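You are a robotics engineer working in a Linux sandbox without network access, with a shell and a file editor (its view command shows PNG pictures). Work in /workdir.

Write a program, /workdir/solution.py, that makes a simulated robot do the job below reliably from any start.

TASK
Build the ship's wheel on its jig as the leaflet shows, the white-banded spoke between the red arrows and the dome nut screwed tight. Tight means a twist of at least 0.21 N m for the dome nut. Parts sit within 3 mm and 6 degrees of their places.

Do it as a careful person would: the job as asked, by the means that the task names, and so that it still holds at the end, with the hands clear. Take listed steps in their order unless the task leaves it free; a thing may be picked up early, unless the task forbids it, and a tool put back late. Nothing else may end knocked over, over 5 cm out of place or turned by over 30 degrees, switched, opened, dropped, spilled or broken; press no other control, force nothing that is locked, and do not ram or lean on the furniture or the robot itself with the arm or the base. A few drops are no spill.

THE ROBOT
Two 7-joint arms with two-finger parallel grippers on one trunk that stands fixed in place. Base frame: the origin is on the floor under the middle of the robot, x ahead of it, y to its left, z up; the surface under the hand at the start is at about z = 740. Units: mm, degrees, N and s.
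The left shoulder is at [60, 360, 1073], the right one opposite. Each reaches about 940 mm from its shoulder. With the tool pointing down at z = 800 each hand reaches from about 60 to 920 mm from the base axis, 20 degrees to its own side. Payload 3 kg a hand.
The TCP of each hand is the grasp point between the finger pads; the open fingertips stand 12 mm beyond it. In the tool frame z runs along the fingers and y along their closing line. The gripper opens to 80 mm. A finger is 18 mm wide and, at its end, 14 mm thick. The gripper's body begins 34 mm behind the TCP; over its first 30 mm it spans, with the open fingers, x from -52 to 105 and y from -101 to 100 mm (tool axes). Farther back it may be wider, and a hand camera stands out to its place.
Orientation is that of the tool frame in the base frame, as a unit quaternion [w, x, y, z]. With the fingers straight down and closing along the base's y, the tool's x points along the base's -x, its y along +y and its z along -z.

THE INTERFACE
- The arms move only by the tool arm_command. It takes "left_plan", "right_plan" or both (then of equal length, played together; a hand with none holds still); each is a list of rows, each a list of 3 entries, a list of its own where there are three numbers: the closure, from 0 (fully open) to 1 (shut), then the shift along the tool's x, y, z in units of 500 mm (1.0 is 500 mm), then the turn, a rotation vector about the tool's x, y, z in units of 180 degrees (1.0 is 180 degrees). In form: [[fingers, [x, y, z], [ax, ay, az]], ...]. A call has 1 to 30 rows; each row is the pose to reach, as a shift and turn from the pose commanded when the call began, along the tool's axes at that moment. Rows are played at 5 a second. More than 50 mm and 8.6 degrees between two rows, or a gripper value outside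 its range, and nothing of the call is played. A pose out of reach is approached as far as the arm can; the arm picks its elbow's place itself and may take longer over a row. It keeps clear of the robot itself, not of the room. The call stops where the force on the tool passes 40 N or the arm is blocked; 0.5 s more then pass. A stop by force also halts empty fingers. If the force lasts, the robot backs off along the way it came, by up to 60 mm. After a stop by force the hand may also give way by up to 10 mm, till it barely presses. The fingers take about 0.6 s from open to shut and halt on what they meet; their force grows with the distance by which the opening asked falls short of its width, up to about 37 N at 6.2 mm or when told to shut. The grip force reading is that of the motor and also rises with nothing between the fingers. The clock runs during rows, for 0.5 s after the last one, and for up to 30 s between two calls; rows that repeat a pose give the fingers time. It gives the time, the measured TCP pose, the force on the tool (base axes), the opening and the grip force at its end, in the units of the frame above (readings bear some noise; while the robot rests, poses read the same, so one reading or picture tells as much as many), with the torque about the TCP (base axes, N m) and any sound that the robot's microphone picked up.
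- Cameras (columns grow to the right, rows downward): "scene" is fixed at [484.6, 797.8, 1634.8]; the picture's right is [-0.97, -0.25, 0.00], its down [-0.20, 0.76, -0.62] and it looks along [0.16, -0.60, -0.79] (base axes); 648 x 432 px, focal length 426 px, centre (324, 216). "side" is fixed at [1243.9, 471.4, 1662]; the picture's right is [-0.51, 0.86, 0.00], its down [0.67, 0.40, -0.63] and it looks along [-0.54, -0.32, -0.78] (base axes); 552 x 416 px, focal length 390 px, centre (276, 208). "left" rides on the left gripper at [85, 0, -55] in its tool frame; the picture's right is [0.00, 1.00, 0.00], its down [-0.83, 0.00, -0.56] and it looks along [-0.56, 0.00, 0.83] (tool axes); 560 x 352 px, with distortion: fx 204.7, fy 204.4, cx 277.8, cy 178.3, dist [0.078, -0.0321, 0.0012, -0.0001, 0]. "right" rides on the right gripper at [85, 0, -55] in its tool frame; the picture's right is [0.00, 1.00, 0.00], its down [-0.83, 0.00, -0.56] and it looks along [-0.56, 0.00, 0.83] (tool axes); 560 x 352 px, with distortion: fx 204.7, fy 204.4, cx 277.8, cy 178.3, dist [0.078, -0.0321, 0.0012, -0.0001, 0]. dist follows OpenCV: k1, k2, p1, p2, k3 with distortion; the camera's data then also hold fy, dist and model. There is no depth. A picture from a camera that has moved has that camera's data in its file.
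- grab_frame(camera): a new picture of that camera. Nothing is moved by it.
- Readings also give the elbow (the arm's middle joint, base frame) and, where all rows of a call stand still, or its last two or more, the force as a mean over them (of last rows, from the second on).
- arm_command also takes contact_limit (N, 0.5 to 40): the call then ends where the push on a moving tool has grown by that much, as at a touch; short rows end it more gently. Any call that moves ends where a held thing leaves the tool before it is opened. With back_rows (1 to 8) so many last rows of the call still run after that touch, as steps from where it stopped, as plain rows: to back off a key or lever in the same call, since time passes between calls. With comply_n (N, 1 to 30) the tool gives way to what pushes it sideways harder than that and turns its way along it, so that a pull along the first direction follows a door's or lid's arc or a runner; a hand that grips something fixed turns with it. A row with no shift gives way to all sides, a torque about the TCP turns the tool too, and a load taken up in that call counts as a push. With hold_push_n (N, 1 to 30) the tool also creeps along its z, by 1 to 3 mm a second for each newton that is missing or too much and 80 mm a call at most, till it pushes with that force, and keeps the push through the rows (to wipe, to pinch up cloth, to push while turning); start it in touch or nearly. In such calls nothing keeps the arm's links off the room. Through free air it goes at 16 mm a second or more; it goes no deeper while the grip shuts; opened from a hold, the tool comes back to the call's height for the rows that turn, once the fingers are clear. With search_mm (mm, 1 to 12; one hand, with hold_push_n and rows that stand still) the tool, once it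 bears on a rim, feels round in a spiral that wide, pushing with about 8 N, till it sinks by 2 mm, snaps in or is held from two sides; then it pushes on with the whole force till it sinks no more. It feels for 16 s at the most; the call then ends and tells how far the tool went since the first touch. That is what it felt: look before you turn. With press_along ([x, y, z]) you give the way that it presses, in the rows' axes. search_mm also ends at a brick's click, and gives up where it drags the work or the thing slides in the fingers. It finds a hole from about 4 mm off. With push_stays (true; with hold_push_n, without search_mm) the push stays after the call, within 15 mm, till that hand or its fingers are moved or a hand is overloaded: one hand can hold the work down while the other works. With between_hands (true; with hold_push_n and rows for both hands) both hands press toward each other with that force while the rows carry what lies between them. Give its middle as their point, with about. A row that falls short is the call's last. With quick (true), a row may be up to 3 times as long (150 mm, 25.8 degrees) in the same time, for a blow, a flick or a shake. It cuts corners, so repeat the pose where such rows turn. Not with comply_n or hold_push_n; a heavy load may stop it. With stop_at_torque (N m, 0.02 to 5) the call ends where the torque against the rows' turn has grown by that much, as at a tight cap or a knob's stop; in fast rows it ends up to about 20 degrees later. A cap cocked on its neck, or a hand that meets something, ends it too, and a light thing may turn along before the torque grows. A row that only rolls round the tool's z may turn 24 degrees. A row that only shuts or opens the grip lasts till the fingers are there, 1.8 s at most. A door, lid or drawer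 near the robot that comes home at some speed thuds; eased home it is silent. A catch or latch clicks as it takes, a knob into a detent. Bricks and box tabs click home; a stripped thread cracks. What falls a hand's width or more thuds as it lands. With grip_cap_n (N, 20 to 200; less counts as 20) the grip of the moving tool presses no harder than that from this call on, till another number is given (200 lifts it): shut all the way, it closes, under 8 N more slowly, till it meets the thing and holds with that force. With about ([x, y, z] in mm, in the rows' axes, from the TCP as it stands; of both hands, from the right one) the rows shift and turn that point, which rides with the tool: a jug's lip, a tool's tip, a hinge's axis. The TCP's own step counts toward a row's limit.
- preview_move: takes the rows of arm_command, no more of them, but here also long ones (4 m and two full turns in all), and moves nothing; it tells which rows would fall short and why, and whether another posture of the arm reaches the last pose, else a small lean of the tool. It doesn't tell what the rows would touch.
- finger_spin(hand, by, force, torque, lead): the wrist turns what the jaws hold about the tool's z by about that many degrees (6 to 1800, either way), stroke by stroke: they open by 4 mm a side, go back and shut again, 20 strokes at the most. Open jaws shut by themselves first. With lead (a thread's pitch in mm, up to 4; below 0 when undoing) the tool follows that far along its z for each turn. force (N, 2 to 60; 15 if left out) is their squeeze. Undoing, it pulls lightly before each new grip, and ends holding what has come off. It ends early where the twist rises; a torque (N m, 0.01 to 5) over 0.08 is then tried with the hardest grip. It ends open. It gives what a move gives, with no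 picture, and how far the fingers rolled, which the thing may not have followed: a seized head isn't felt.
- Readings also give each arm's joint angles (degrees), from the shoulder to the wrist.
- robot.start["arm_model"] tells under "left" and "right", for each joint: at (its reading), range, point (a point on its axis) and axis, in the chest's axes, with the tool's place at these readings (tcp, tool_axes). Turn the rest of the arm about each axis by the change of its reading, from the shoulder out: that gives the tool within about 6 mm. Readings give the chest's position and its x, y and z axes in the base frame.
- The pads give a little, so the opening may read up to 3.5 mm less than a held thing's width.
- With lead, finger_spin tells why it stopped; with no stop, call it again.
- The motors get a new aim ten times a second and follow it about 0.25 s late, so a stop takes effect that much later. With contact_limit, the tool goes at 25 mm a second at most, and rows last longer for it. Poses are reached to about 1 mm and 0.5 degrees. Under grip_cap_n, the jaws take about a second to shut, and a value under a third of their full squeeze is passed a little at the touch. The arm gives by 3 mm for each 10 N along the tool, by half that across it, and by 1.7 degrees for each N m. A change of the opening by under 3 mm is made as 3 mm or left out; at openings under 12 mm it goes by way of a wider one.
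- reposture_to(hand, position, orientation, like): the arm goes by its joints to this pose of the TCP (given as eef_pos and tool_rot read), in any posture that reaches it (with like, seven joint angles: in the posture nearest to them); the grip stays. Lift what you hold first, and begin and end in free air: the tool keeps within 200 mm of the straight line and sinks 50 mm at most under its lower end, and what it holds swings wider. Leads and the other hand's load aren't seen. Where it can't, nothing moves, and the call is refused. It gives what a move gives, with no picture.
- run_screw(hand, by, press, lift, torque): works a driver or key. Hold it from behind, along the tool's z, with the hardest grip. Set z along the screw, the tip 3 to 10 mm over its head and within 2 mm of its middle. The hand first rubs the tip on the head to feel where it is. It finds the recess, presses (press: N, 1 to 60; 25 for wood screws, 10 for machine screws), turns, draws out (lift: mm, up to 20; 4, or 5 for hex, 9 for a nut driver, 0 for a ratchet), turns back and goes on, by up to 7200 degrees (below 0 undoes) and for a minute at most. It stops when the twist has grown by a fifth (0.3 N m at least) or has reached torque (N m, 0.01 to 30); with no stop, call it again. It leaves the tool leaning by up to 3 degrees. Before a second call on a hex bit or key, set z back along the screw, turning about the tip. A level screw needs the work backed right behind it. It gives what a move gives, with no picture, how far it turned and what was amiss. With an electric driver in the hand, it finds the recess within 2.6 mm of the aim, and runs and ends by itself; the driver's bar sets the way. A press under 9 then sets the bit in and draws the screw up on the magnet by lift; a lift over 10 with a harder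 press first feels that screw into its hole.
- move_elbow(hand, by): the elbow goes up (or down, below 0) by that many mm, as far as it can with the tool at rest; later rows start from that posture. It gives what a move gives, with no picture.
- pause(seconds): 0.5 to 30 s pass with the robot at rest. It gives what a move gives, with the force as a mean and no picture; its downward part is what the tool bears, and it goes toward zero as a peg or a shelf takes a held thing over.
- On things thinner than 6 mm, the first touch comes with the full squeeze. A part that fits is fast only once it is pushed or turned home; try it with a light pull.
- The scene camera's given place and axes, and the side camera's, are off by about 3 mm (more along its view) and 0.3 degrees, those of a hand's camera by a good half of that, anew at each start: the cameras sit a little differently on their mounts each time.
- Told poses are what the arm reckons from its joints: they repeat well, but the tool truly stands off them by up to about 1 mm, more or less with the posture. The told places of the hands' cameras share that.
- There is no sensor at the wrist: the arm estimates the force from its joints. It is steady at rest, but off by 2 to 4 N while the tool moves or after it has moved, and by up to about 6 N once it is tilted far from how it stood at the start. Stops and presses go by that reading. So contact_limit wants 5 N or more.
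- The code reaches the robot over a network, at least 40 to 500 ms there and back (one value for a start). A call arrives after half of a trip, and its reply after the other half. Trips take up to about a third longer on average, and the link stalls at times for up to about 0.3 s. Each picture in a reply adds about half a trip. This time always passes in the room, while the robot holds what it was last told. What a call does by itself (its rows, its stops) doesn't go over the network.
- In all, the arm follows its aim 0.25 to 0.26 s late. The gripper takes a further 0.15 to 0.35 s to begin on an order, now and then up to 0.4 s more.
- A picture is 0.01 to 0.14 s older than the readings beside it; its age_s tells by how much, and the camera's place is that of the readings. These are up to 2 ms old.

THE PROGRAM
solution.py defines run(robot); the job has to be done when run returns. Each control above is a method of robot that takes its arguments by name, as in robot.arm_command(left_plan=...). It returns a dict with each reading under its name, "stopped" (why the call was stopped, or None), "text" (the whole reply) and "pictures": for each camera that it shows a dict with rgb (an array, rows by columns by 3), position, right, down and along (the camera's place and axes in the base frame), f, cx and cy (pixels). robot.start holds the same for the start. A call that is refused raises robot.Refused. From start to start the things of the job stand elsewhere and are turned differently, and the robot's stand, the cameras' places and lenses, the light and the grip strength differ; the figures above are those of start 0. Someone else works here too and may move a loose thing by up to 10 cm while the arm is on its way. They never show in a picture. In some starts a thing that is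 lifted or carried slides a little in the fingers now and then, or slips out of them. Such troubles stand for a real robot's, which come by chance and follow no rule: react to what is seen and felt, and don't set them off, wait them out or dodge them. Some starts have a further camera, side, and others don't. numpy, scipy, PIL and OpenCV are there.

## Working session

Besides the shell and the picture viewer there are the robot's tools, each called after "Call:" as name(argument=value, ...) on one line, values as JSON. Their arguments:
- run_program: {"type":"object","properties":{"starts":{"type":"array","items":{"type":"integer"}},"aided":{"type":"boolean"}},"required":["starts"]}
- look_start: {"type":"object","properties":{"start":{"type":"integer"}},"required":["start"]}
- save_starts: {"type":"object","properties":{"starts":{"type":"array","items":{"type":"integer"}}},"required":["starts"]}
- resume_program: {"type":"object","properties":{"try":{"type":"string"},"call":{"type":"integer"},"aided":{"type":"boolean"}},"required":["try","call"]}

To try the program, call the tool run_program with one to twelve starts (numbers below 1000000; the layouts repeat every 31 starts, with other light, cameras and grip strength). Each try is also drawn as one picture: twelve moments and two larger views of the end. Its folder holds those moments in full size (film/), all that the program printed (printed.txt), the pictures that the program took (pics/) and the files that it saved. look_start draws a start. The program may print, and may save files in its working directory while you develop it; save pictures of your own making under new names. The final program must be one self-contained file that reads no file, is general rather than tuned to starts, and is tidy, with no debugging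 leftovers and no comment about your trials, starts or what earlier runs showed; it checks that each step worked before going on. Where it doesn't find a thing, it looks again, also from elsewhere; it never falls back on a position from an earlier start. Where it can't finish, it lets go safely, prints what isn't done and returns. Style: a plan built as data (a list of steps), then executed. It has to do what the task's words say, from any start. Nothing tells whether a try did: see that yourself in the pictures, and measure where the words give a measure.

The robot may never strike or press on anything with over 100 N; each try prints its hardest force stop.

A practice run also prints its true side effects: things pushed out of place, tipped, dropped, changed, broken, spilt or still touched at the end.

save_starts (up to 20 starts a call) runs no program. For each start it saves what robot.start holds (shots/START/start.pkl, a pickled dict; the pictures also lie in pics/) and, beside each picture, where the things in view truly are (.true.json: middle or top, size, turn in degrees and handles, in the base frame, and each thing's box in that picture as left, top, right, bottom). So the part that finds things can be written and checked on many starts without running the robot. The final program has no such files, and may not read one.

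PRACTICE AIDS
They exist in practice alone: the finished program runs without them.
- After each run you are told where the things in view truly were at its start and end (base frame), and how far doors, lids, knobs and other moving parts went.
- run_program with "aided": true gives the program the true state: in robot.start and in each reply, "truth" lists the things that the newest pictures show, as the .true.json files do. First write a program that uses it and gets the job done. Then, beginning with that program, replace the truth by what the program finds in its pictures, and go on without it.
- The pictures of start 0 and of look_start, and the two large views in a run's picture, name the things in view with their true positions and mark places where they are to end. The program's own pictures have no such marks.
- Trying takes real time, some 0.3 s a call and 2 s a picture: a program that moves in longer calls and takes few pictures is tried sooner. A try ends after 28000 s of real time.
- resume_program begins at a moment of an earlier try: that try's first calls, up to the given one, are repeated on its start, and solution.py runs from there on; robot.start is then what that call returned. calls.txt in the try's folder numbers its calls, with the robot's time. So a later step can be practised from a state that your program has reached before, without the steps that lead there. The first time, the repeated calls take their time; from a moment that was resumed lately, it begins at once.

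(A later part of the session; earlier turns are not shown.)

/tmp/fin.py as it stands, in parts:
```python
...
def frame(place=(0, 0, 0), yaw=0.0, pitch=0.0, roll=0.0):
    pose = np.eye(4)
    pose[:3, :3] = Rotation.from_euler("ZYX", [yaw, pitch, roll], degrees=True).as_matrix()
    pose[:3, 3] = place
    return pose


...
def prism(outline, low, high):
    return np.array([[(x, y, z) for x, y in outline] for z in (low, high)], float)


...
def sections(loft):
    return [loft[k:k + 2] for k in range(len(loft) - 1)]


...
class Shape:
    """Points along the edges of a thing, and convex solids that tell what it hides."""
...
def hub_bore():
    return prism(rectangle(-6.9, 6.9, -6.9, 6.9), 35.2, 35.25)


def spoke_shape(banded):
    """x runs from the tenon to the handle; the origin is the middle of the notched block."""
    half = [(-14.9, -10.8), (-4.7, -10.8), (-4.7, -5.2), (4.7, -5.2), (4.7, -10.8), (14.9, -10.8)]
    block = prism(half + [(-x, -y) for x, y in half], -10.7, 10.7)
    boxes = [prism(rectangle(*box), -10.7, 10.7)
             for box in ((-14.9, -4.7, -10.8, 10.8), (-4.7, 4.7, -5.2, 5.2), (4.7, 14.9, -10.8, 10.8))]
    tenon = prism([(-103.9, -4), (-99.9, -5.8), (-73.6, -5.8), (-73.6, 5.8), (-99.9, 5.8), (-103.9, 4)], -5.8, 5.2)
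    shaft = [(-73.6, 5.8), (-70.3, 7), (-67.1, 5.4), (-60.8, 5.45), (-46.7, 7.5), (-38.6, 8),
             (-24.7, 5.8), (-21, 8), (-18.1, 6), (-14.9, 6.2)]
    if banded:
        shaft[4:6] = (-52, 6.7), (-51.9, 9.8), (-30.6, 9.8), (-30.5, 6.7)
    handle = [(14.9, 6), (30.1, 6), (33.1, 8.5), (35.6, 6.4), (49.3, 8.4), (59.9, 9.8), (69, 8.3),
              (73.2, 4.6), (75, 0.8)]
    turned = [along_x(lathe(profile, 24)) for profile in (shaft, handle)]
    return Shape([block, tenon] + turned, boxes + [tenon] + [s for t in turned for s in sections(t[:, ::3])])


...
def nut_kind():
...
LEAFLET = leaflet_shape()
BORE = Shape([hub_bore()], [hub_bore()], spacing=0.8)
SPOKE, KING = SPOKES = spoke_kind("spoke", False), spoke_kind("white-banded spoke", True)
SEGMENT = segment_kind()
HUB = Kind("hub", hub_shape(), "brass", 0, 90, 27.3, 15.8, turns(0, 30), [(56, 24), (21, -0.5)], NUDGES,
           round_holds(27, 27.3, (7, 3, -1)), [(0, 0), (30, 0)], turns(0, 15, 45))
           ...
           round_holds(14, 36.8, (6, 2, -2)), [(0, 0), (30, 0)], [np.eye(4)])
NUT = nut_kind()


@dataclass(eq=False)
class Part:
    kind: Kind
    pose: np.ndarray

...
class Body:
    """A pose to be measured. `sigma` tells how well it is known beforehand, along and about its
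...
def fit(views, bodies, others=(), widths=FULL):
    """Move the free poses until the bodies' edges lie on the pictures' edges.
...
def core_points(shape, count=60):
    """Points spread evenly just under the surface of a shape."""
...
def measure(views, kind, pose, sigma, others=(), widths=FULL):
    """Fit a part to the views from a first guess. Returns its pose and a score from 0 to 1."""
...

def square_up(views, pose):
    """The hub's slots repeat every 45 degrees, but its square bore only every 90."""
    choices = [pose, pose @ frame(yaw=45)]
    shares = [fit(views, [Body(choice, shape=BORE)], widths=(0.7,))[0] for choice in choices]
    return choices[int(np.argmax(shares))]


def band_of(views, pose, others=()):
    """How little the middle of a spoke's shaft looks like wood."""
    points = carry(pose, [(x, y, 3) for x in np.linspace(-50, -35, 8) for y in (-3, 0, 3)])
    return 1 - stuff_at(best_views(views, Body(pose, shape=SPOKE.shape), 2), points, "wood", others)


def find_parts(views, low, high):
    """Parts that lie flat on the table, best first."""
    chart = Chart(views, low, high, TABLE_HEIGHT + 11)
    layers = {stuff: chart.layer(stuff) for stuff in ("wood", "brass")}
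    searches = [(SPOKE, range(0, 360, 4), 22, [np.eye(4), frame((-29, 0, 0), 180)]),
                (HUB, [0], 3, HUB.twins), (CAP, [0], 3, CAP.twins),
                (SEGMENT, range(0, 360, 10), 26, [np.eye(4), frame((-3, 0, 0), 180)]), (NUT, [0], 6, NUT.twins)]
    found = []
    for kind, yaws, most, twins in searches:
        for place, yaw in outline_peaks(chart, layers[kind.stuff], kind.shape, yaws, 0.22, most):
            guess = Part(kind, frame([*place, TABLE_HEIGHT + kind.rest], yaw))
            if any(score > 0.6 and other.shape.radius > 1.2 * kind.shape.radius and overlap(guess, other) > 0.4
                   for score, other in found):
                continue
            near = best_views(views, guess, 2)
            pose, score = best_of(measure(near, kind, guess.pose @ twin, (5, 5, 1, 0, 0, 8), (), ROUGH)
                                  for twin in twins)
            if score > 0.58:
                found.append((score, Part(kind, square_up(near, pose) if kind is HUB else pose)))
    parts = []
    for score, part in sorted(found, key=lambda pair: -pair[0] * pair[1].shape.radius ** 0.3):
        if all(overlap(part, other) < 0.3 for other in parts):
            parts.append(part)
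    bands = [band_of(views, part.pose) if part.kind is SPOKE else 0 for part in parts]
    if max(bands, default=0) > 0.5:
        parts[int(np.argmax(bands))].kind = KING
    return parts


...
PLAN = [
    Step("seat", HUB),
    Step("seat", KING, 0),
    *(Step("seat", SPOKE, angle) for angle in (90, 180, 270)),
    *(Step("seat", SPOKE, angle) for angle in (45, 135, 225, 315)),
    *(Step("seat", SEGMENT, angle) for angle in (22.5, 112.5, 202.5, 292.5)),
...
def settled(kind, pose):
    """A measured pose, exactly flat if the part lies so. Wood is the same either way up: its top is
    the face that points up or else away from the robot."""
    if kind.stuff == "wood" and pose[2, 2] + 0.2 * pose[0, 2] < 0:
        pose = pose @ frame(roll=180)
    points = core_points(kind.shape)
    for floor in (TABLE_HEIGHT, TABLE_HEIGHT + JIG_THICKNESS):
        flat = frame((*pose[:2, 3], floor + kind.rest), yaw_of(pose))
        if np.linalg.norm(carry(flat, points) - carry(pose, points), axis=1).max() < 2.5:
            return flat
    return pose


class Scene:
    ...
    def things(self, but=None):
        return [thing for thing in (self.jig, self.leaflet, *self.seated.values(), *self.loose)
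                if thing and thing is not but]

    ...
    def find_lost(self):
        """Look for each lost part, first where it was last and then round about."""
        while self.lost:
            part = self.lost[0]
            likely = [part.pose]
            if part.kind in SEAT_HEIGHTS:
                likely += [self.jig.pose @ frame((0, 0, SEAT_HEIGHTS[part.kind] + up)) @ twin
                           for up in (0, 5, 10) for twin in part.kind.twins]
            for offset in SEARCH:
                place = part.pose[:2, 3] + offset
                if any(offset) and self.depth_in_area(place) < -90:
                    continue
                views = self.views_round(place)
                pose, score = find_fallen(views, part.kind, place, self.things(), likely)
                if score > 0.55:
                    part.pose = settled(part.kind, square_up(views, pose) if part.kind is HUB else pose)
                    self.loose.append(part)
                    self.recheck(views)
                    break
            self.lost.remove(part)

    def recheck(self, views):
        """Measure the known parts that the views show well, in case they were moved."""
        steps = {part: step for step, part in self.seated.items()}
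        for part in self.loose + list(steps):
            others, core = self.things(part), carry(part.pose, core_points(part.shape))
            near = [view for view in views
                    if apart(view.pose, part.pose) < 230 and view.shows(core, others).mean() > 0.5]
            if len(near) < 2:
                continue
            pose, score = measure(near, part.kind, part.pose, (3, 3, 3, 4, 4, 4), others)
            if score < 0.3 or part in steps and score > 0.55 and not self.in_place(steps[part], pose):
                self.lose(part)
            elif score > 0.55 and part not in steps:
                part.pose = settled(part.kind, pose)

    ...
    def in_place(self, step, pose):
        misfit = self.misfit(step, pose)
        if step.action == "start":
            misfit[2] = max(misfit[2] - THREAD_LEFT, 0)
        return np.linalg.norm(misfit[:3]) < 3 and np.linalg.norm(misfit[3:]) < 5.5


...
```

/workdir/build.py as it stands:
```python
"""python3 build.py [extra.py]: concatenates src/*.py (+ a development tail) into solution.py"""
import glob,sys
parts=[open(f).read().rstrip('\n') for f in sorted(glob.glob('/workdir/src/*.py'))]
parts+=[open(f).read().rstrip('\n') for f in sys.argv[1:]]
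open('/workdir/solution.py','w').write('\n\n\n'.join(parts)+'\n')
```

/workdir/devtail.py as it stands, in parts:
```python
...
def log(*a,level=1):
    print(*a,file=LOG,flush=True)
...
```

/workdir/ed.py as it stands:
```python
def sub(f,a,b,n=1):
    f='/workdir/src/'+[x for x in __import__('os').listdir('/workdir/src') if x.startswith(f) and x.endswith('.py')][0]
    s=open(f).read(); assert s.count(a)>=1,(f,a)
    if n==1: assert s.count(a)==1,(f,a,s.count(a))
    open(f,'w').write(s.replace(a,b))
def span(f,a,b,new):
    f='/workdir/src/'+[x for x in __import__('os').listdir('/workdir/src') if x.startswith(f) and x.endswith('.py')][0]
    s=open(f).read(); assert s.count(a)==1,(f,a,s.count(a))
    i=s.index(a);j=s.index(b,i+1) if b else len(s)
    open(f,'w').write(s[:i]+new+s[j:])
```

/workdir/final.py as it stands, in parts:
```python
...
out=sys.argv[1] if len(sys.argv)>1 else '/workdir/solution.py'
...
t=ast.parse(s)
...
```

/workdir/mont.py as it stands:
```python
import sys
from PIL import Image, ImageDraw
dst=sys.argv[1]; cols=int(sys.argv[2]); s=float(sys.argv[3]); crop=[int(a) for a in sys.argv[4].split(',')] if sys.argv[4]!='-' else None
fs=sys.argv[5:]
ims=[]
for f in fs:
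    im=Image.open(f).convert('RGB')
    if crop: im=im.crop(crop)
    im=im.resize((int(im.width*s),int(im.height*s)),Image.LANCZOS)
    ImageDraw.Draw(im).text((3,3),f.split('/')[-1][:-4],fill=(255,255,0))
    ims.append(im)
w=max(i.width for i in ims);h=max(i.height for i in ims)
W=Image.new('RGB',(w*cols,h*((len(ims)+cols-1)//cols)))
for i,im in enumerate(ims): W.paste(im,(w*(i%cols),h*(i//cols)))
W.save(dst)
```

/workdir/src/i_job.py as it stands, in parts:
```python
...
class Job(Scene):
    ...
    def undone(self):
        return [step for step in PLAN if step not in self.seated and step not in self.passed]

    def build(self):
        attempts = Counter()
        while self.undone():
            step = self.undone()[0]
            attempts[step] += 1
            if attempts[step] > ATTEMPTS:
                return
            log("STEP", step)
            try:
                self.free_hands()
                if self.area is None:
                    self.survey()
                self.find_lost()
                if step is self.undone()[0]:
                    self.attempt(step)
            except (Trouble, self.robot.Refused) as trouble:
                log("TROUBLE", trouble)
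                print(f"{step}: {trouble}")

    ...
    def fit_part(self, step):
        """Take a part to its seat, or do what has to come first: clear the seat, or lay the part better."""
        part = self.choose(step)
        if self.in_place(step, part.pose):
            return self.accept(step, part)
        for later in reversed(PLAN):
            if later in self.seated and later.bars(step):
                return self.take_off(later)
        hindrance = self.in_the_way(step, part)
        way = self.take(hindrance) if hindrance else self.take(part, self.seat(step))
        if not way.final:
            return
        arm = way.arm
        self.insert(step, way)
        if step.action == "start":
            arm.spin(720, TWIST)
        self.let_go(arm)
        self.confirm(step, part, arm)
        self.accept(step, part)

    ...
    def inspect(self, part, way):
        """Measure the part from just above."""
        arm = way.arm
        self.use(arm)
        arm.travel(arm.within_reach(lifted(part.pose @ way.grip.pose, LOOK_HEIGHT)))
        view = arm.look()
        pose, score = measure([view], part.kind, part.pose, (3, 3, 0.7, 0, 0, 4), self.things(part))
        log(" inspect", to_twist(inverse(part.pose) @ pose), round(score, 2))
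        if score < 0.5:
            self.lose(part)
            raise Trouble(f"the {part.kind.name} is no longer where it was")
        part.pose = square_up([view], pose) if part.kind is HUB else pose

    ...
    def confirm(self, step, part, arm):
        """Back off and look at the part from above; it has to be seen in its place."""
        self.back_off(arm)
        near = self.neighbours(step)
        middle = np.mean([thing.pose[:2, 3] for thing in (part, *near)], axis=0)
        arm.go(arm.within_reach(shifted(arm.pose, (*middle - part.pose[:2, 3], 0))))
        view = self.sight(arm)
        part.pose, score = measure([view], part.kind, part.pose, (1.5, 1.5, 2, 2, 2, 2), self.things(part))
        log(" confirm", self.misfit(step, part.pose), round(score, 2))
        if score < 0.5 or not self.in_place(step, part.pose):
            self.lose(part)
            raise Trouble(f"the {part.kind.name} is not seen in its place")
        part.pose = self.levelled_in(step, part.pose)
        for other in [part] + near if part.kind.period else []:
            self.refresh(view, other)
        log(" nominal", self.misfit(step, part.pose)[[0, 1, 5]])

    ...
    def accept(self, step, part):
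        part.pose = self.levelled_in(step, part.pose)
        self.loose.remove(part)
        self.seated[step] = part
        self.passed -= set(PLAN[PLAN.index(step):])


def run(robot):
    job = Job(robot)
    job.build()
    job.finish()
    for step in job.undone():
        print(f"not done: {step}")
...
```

```bash
cd /workdir && python3 - <<'EOF'
from ed import *
sub('c','''def spoke_shape(banded):
    """x runs from the tenon to the handle; the origin is the middle of the notched block."""
    half = [(-14.9, -10.8), (-4.7, -10.8), (-4.7, -5.2), (4.7, -5.2), (4.7, -10.8), (14.9, -10.8)]
    block = prism(half + [(-x, -y) for x, y in half], -10.7, 10.7)
''','''def spoke_block():
    half = [(-14.9, -10.8), (-4.7, -10.8), (-4.7, -5.2), (4.7, -5.2), (4.7, -10.8), (14.9, -10.8)]
    return prism(half + [(-x, -y) for x, y in half], -10.7, 10.7)


def spoke_shape(banded):
    """x runs from the tenon to the handle; the origin is the middle of the notched block."""
''')
sub('c','''    return Shape([block, tenon] + turned, boxes + [tenon] + [s for t in turned for s in sections(t[:, ::3])])''',
'''    return Shape([spoke_block(), tenon] + turned, boxes + [tenon] + [s for t in turned for s in sections(t[:, ::3])])''')
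sub('c','''BORE = Shape([hub_bore()], [hub_bore()], spacing=0.8)
''','')
sub('c','''NUT = nut_kind()
''','''NUT = nut_kind()

# Fine details that tell a pose from a look-alike, with the turn between the two: the hub's slots
# repeat every 45 degrees but its square bore only every 90, and a spoke is notched on two sides only
DETAILS = {HUB: (Shape([hub_bore()], [hub_bore()], spacing=0.8), frame(yaw=45)),
           **dict.fromkeys(SPOKES, (Shape([spoke_block()], SPOKE.shape.solids, spacing=0.8), frame(roll=90)))}
''')
span('e','def square_up(views, pose):','def band_of','''def top_up(kind, pose):
    """Wood is the same either way up: its top is the face that points up or else away from the robot."""
    return pose @ frame(roll=180) if kind.stuff == "wood" and pose[2, 2] + 0.2 * pose[0, 2] < 0 else pose


def square_up(views, kind, pose):
    """The pose or its look-alike, whichever the part's fine detail bears out."""
    if kind not in DETAILS:
        return pose
    shape, turn = DETAILS[kind]
    choices = [pose, top_up(kind, pose @ turn)]
    shares = [fit(views, [Body(choice, shape=shape)], widths=(0.7,))[0] for choice in choices]
    log("   detail", kind.name, np.round(shares, 2), "TURNED" if shares[1] > shares[0] else "")
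    return choices[int(np.argmax(shares))]


''')
sub('e','square_up(near, pose) if kind is HUB else pose','square_up(near, kind, pose) if kind is HUB else pose')
span('h','''    """A measured pose, exactly flat if the part lies so.''','''    for floor in (TABLE''','''    """A measured pose, exactly flat if the part lies so."""
    pose, points = top_up(kind, pose), core_points(kind.shape)
''')
sub('h','settled(part.kind, square_up(views, pose) if part.kind is HUB else pose)','settled(part.kind, square_up(views, part.kind, pose))')
sub('h','''            pose, score = measure(near, part.kind, part.pose, (3, 3, 3, 4, 4, 4), others)
''','''            pose, score = measure(near, part.kind, part.pose, (3, 3, 3, 4, 4, 4), others)
            pose = square_up(near, part.kind, pose)
''')
sub('i','part.pose = square_up([view], pose) if part.kind is HUB else pose','part.pose = square_up([view], part.kind, pose)')
sub('i','''        part.pose, score = measure([view], part.kind, part.pose, (1.5, 1.5, 2, 2, 2, 2), self.things(part))
''','''        pose, score = measure([view], part.kind, part.pose, (1.5, 1.5, 2, 2, 2, 2), self.things(part))
        part.pose = square_up([view], part.kind, pose)
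''')
sub('i','''        if self.in_place(step, part.pose):
            return self.accept(step, part)
''','')
sub('i','''                self.find_lost()
                if step is''','''                self.find_lost()
                self.accept_found()
                if step is''')
sub('i','''        self.passed -= set(PLAN[PLAN.index(step):])
''','''        self.passed -= set(PLAN[PLAN.index(step):])

    def accept_found(self):
        """A part that was found lying in its place needs no more work."""
        for step, part in product(self.undone(), list(self.loose)):
            if step.action != "tighten" and part.kind is step.kind and self.in_place(step, part.pose):
                self.accept(step, part)
''')
EOF
grep -n "BORE" src/*.py; sed -n '/def fit_part/,/def tighten/p' src/i_job.py; python3 final.py /tmp/fin.py
sed -e 's/%JIG%/(685,70)/; s/%N%/7/; s/%LOST%/[]/; s/%STOP%/13/' t_resume2.py > /tmp/t.py && python3 build.py devtail.py /tmp/t.py && echo ok; sed -n 196,202p runs/046_start634/calls.txt | cut -c1-80; sed -n 232,237p runs/046_start634/calls.txt | cut -c1-80
```

```text
    def fit_part(self, step):
        """Take a part to its seat, or do what has to come first: clear the seat, or lay the part better."""
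        part = self.choose(step)
        for later in reversed(PLAN):
            if later in self.seated and later.bars(step):
                return self.take_off(later)
        hindrance = self.in_the_way(step, part)
        way = self.take(hindrance) if hindrance else self.take(part, self.seat(step))
        if not way.final:
            return
        arm = way.arm
        self.insert(step, way)
        if step.action == "start":
            arm.spin(720, TWIST)
        self.let_go(arm)
        self.confirm(step, part, arm)
        self.accept(step, part)

    def tighten(self, step):
unused def run
1981 lines
ok
196 344.8 s arm_command
197 344.9 s grab_frame
198 346.6 s arm_command
199 348.9 s reposture_to
200 350.1 s arm_command
201 350.2 s grab_frame
202 352.3 s arm_command
232 402.9 s arm_command
233 410.5 s reposture_to
234 411.7 s arm_command
235 411.8 s grab_frame
236 413.6 s arm_command
237 414.9 s arm_command
```

Call:
resume_program(try="046_start634", call=198)

```text
start 634: the program ran to its end; ended at 645 s after 164 calls; force stops 0; side effects: none; picture: runs/047_start634/film.png
truly, at the start (base frame, mm): wheel hub middle [832.0, -135.0, 758.0], turned 176.0 degrees; wheel spoke middle [733.0, 392.0, 751.0], turned 88.0 degrees; rim segment middle [507.0, -235.0, 750.0], turned 23.0 degrees; wheel spoke middle [588.0, 378.0, 751.0], turned -90.0 degrees; rim segment middle [509.0, -334.0, 750.0], turned 127.0 degrees; king spoke middle [641.0, 421.0, 751.0], turned 86.0 degrees; rim segment middle [686.0, -212.0, 750.0], turned -13.0 degrees; wheel spoke middle [867.0, 375.0, 751.0], turned 57.0 degrees; rim segment middle [572.0, -417.0, 750.0], turned 79.0 degrees; wheel spoke middle [485.0, 381.0, 751.0], turned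 -88.0 degrees; rim segment middle [621.0, -159.0, 750.0], turned -9.0 degrees; wheel spoke middle [693.0, 387.0, 751.0], turned -90.0 degrees; rim segment middle [645.0, -313.0, 750.0], turned 3.0 degrees; wheel spoke middle [775.0, 386.0, 751.0], turned -90.0 degrees; rim segment middle [776.0, -258.0, 750.0], turned 61.0 degrees; wheel spoke middle [541.0, 350.0, 751.0], turned 96.0 degrees
truly, at the end (base frame, mm): wheel hub middle [685.0, 70.0, 770.0], turned 180.0 degrees; wheel spoke middle [685.0, 172.0, 763.0], turned 90.0 degrees; rim segment middle [507.0, -235.0, 750.0], turned 23.0 degrees; wheel spoke middle [684.0, -34.0, 763.0], turned -90.0 degrees; rim segment middle [509.0, -334.0, 750.0], turned 127.0 degrees; king spoke middle [789.0, 70.0, 763.0], turned 0.0 degrees; rim segment middle [729.0, -38.0, 762.0], turned -67.0 degrees; wheel spoke middle [758.0, -3.0, 763.0], turned -45.0 degrees; rim segment middle [577.0, 24.0, 762.0], turned -157.0 degrees; wheel spoke middle [758.0, 143.0, 763.0], turned 45.0 degrees; rim segment middle [793.0, 115.0, 762.0], turned 23.0 degrees; wheel spoke middle [612.0, -4.0, 763.0], turned -135.0 degrees; rim segment middle [645.0, -313.0, 750.0], turned 3.0 degrees; wheel spoke middle [581.0, 70.0, 763.0], turned 180.0 degrees; rim segment middle [641.0, 178.0, 762.0], turned 111.0 degrees; wheel spoke middle [611.0, 143.0, 763.0], turned 135.0 degrees
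```

```bash
cd /workdir && ./R 047; grep -B1 TURNED runs/047*/log.txt | cut -c1-120 | head -20; sed -e 's/%JIG%/(685,70)/; s/%N%/9/; s/%LOST%/[]/; s/%STOP%/13/' t_resume2.py > /tmp/t.py && python3 build.py devtail.py /tmp/t.py && echo ok
```

```text
== 047_start634 |s225 relayl50 + ?spo(704,366,751 t0 0.90) |g112.5 slid B |g202.5 slid |g292.5 END []
 inspect [ 0.01 -0.16  1.41  0.    0.   -0.23] 0.61
   detail spoke [0.25 0.3 ] TURNED
ok
```

Call:
resume_program(try="046_start634", call=232)

```text
start 634: the program ran to its end; ended at 776 s after 207 calls; force stops 1, the hardest at 40 N; side effects: none; picture: runs/048_start634/film.png
truly, at the start (base frame, mm): wheel hub middle [832.0, -135.0, 758.0], turned 176.0 degrees; wheel spoke middle [733.0, 392.0, 751.0], turned 88.0 degrees; rim segment middle [507.0, -235.0, 750.0], turned 23.0 degrees; wheel spoke middle [588.0, 378.0, 751.0], turned -90.0 degrees; rim segment middle [509.0, -334.0, 750.0], turned 127.0 degrees; king spoke middle [641.0, 421.0, 751.0], turned 86.0 degrees; rim segment middle [686.0, -212.0, 750.0], turned -13.0 degrees; wheel spoke middle [867.0, 375.0, 751.0], turned 57.0 degrees; rim segment middle [572.0, -417.0, 750.0], turned 79.0 degrees; wheel spoke middle [485.0, 381.0, 751.0], turned -88.0 degrees; rim segment middle [621.0, -159.0, 750.0], turned -9.0 degrees; wheel spoke middle [693.0, 387.0, 751.0], turned -90.0 degrees; rim segment middle [645.0, -313.0, 750.0], turned 3.0 degrees; wheel spoke middle [775.0, 386.0, 751.0], turned -90.0 degrees; rim segment middle [776.0, -258.0, 750.0], turned 61.0 degrees; wheel spoke middle [541.0, 350.0, 751.0], turned 96.0 degrees
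truly, at the end (base frame, mm): wheel hub middle [685.0, 70.0, 770.0], turned 180.0 degrees; wheel spoke middle [686.0, 173.0, 763.0], turned 90.0 degrees; rim segment middle [507.0, -235.0, 750.0], turned 23.0 degrees; wheel spoke middle [684.0, -34.0, 763.0], turned -90.0 degrees; rim segment middle [509.0, -334.0, 750.0], turned 127.0 degrees; king spoke middle [789.0, 70.0, 763.0], turned 0.0 degrees; rim segment middle [686.0, -212.0, 750.0], turned -13.0 degrees; wheel spoke middle [862.0, 311.0, 751.0], turned 29.0 degrees; rim segment middle [577.0, 25.0, 762.0], turned -157.0 degrees; wheel spoke middle [758.0, 143.0, 763.0], turned 45.0 degrees; rim segment middle [793.0, 116.0, 762.0], turned 23.0 degrees; wheel spoke middle [612.0, -3.0, 763.0], turned -135.0 degrees; rim segment middle [645.0, -313.0, 750.0], turned 3.0 degrees; wheel spoke middle [581.0, 70.0, 763.0], turned 180.0 degrees; rim segment middle [641.0, 179.0, 762.0], turned 112.0 degrees; wheel spoke middle [611.0, 143.0, 763.0], turned 135.0 degrees
seat the segment at 202.5 degrees: the segment does not go in
```

```bash
cd /workdir && ./R 048; grep TURNED runs/048*/log.txt | cut -c1-120 | head -20
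```

```text
== 048_start634 |g202.5 B B B B B B B B B B !segment does not go in + ?seg(560,-139,750 t0 0.90) MOVED spoke ?spo(601,-15,762 t89 0.88) |s225 relayr68 + ?spo(762,-315,751 t0 0.89) |g292.5 END []
   detail spoke [0.72 0.82] TURNED
```

```bash
cd /workdir && grep -E "cmd|swing" runs/048*/log.txt | grep -vE "None$|changed by as much" | cut -c1-200; grep -E "^stock" runs/048*/log.txt | cut -c1-260; grep -nE "force|stop" runs/048*/calls.txt | head -5 | cut -c1-200; ls runs/048*/pics | grep png | sort -n | head -8 | tr '\n' ' '
```

```text
stock [('seg', 507, -333), ('seg', 622, -160), ('seg', 776, -258), ('seg', 508, -235), ('seg', 571, -416), ('seg', 646, -314), ('seg', 757, -393), ('seg', 688, -213), ('cap', 901, -331), ('dom', 525, -64)] missing {}
277_left.png 279_left.png 281_left.png 283_left.png 285_left.png 287_left.png 289_left.png 294_right.png 
```

```bash
cd /workdir && P=runs/048_start634; ls $P/film | tr '\n' ' '; python3 mont.py /tmp/m1.png 2 1.0 - $P/pics/277_left.png $P/pics/289_left.png
```

```text
00_345s.png 01_364s.png 02_405s.png 03_427s.png 04_474s.png 05_499s.png 06_555s.png 07_585s.png 08_653s.png 09_688s.png 10_766s.png 11_776s.png 
```

View /tmp/m1.png

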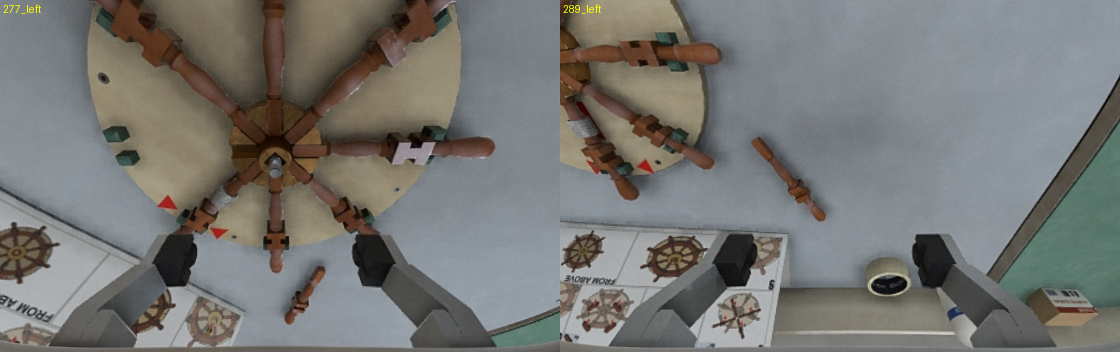

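```bash
cd /workdir && sed -e "s/DROP_P={.*/DROP_P={'hub':.3,'spoke':.3,'white-banded spoke':.4,'segment':.2,'cap':.3,'dome nut':.3}/" t_drop2.py > /tmp/t.py && python3 build.py devtail.py /tmp/t.py && echo ok
```

```text
ok
```

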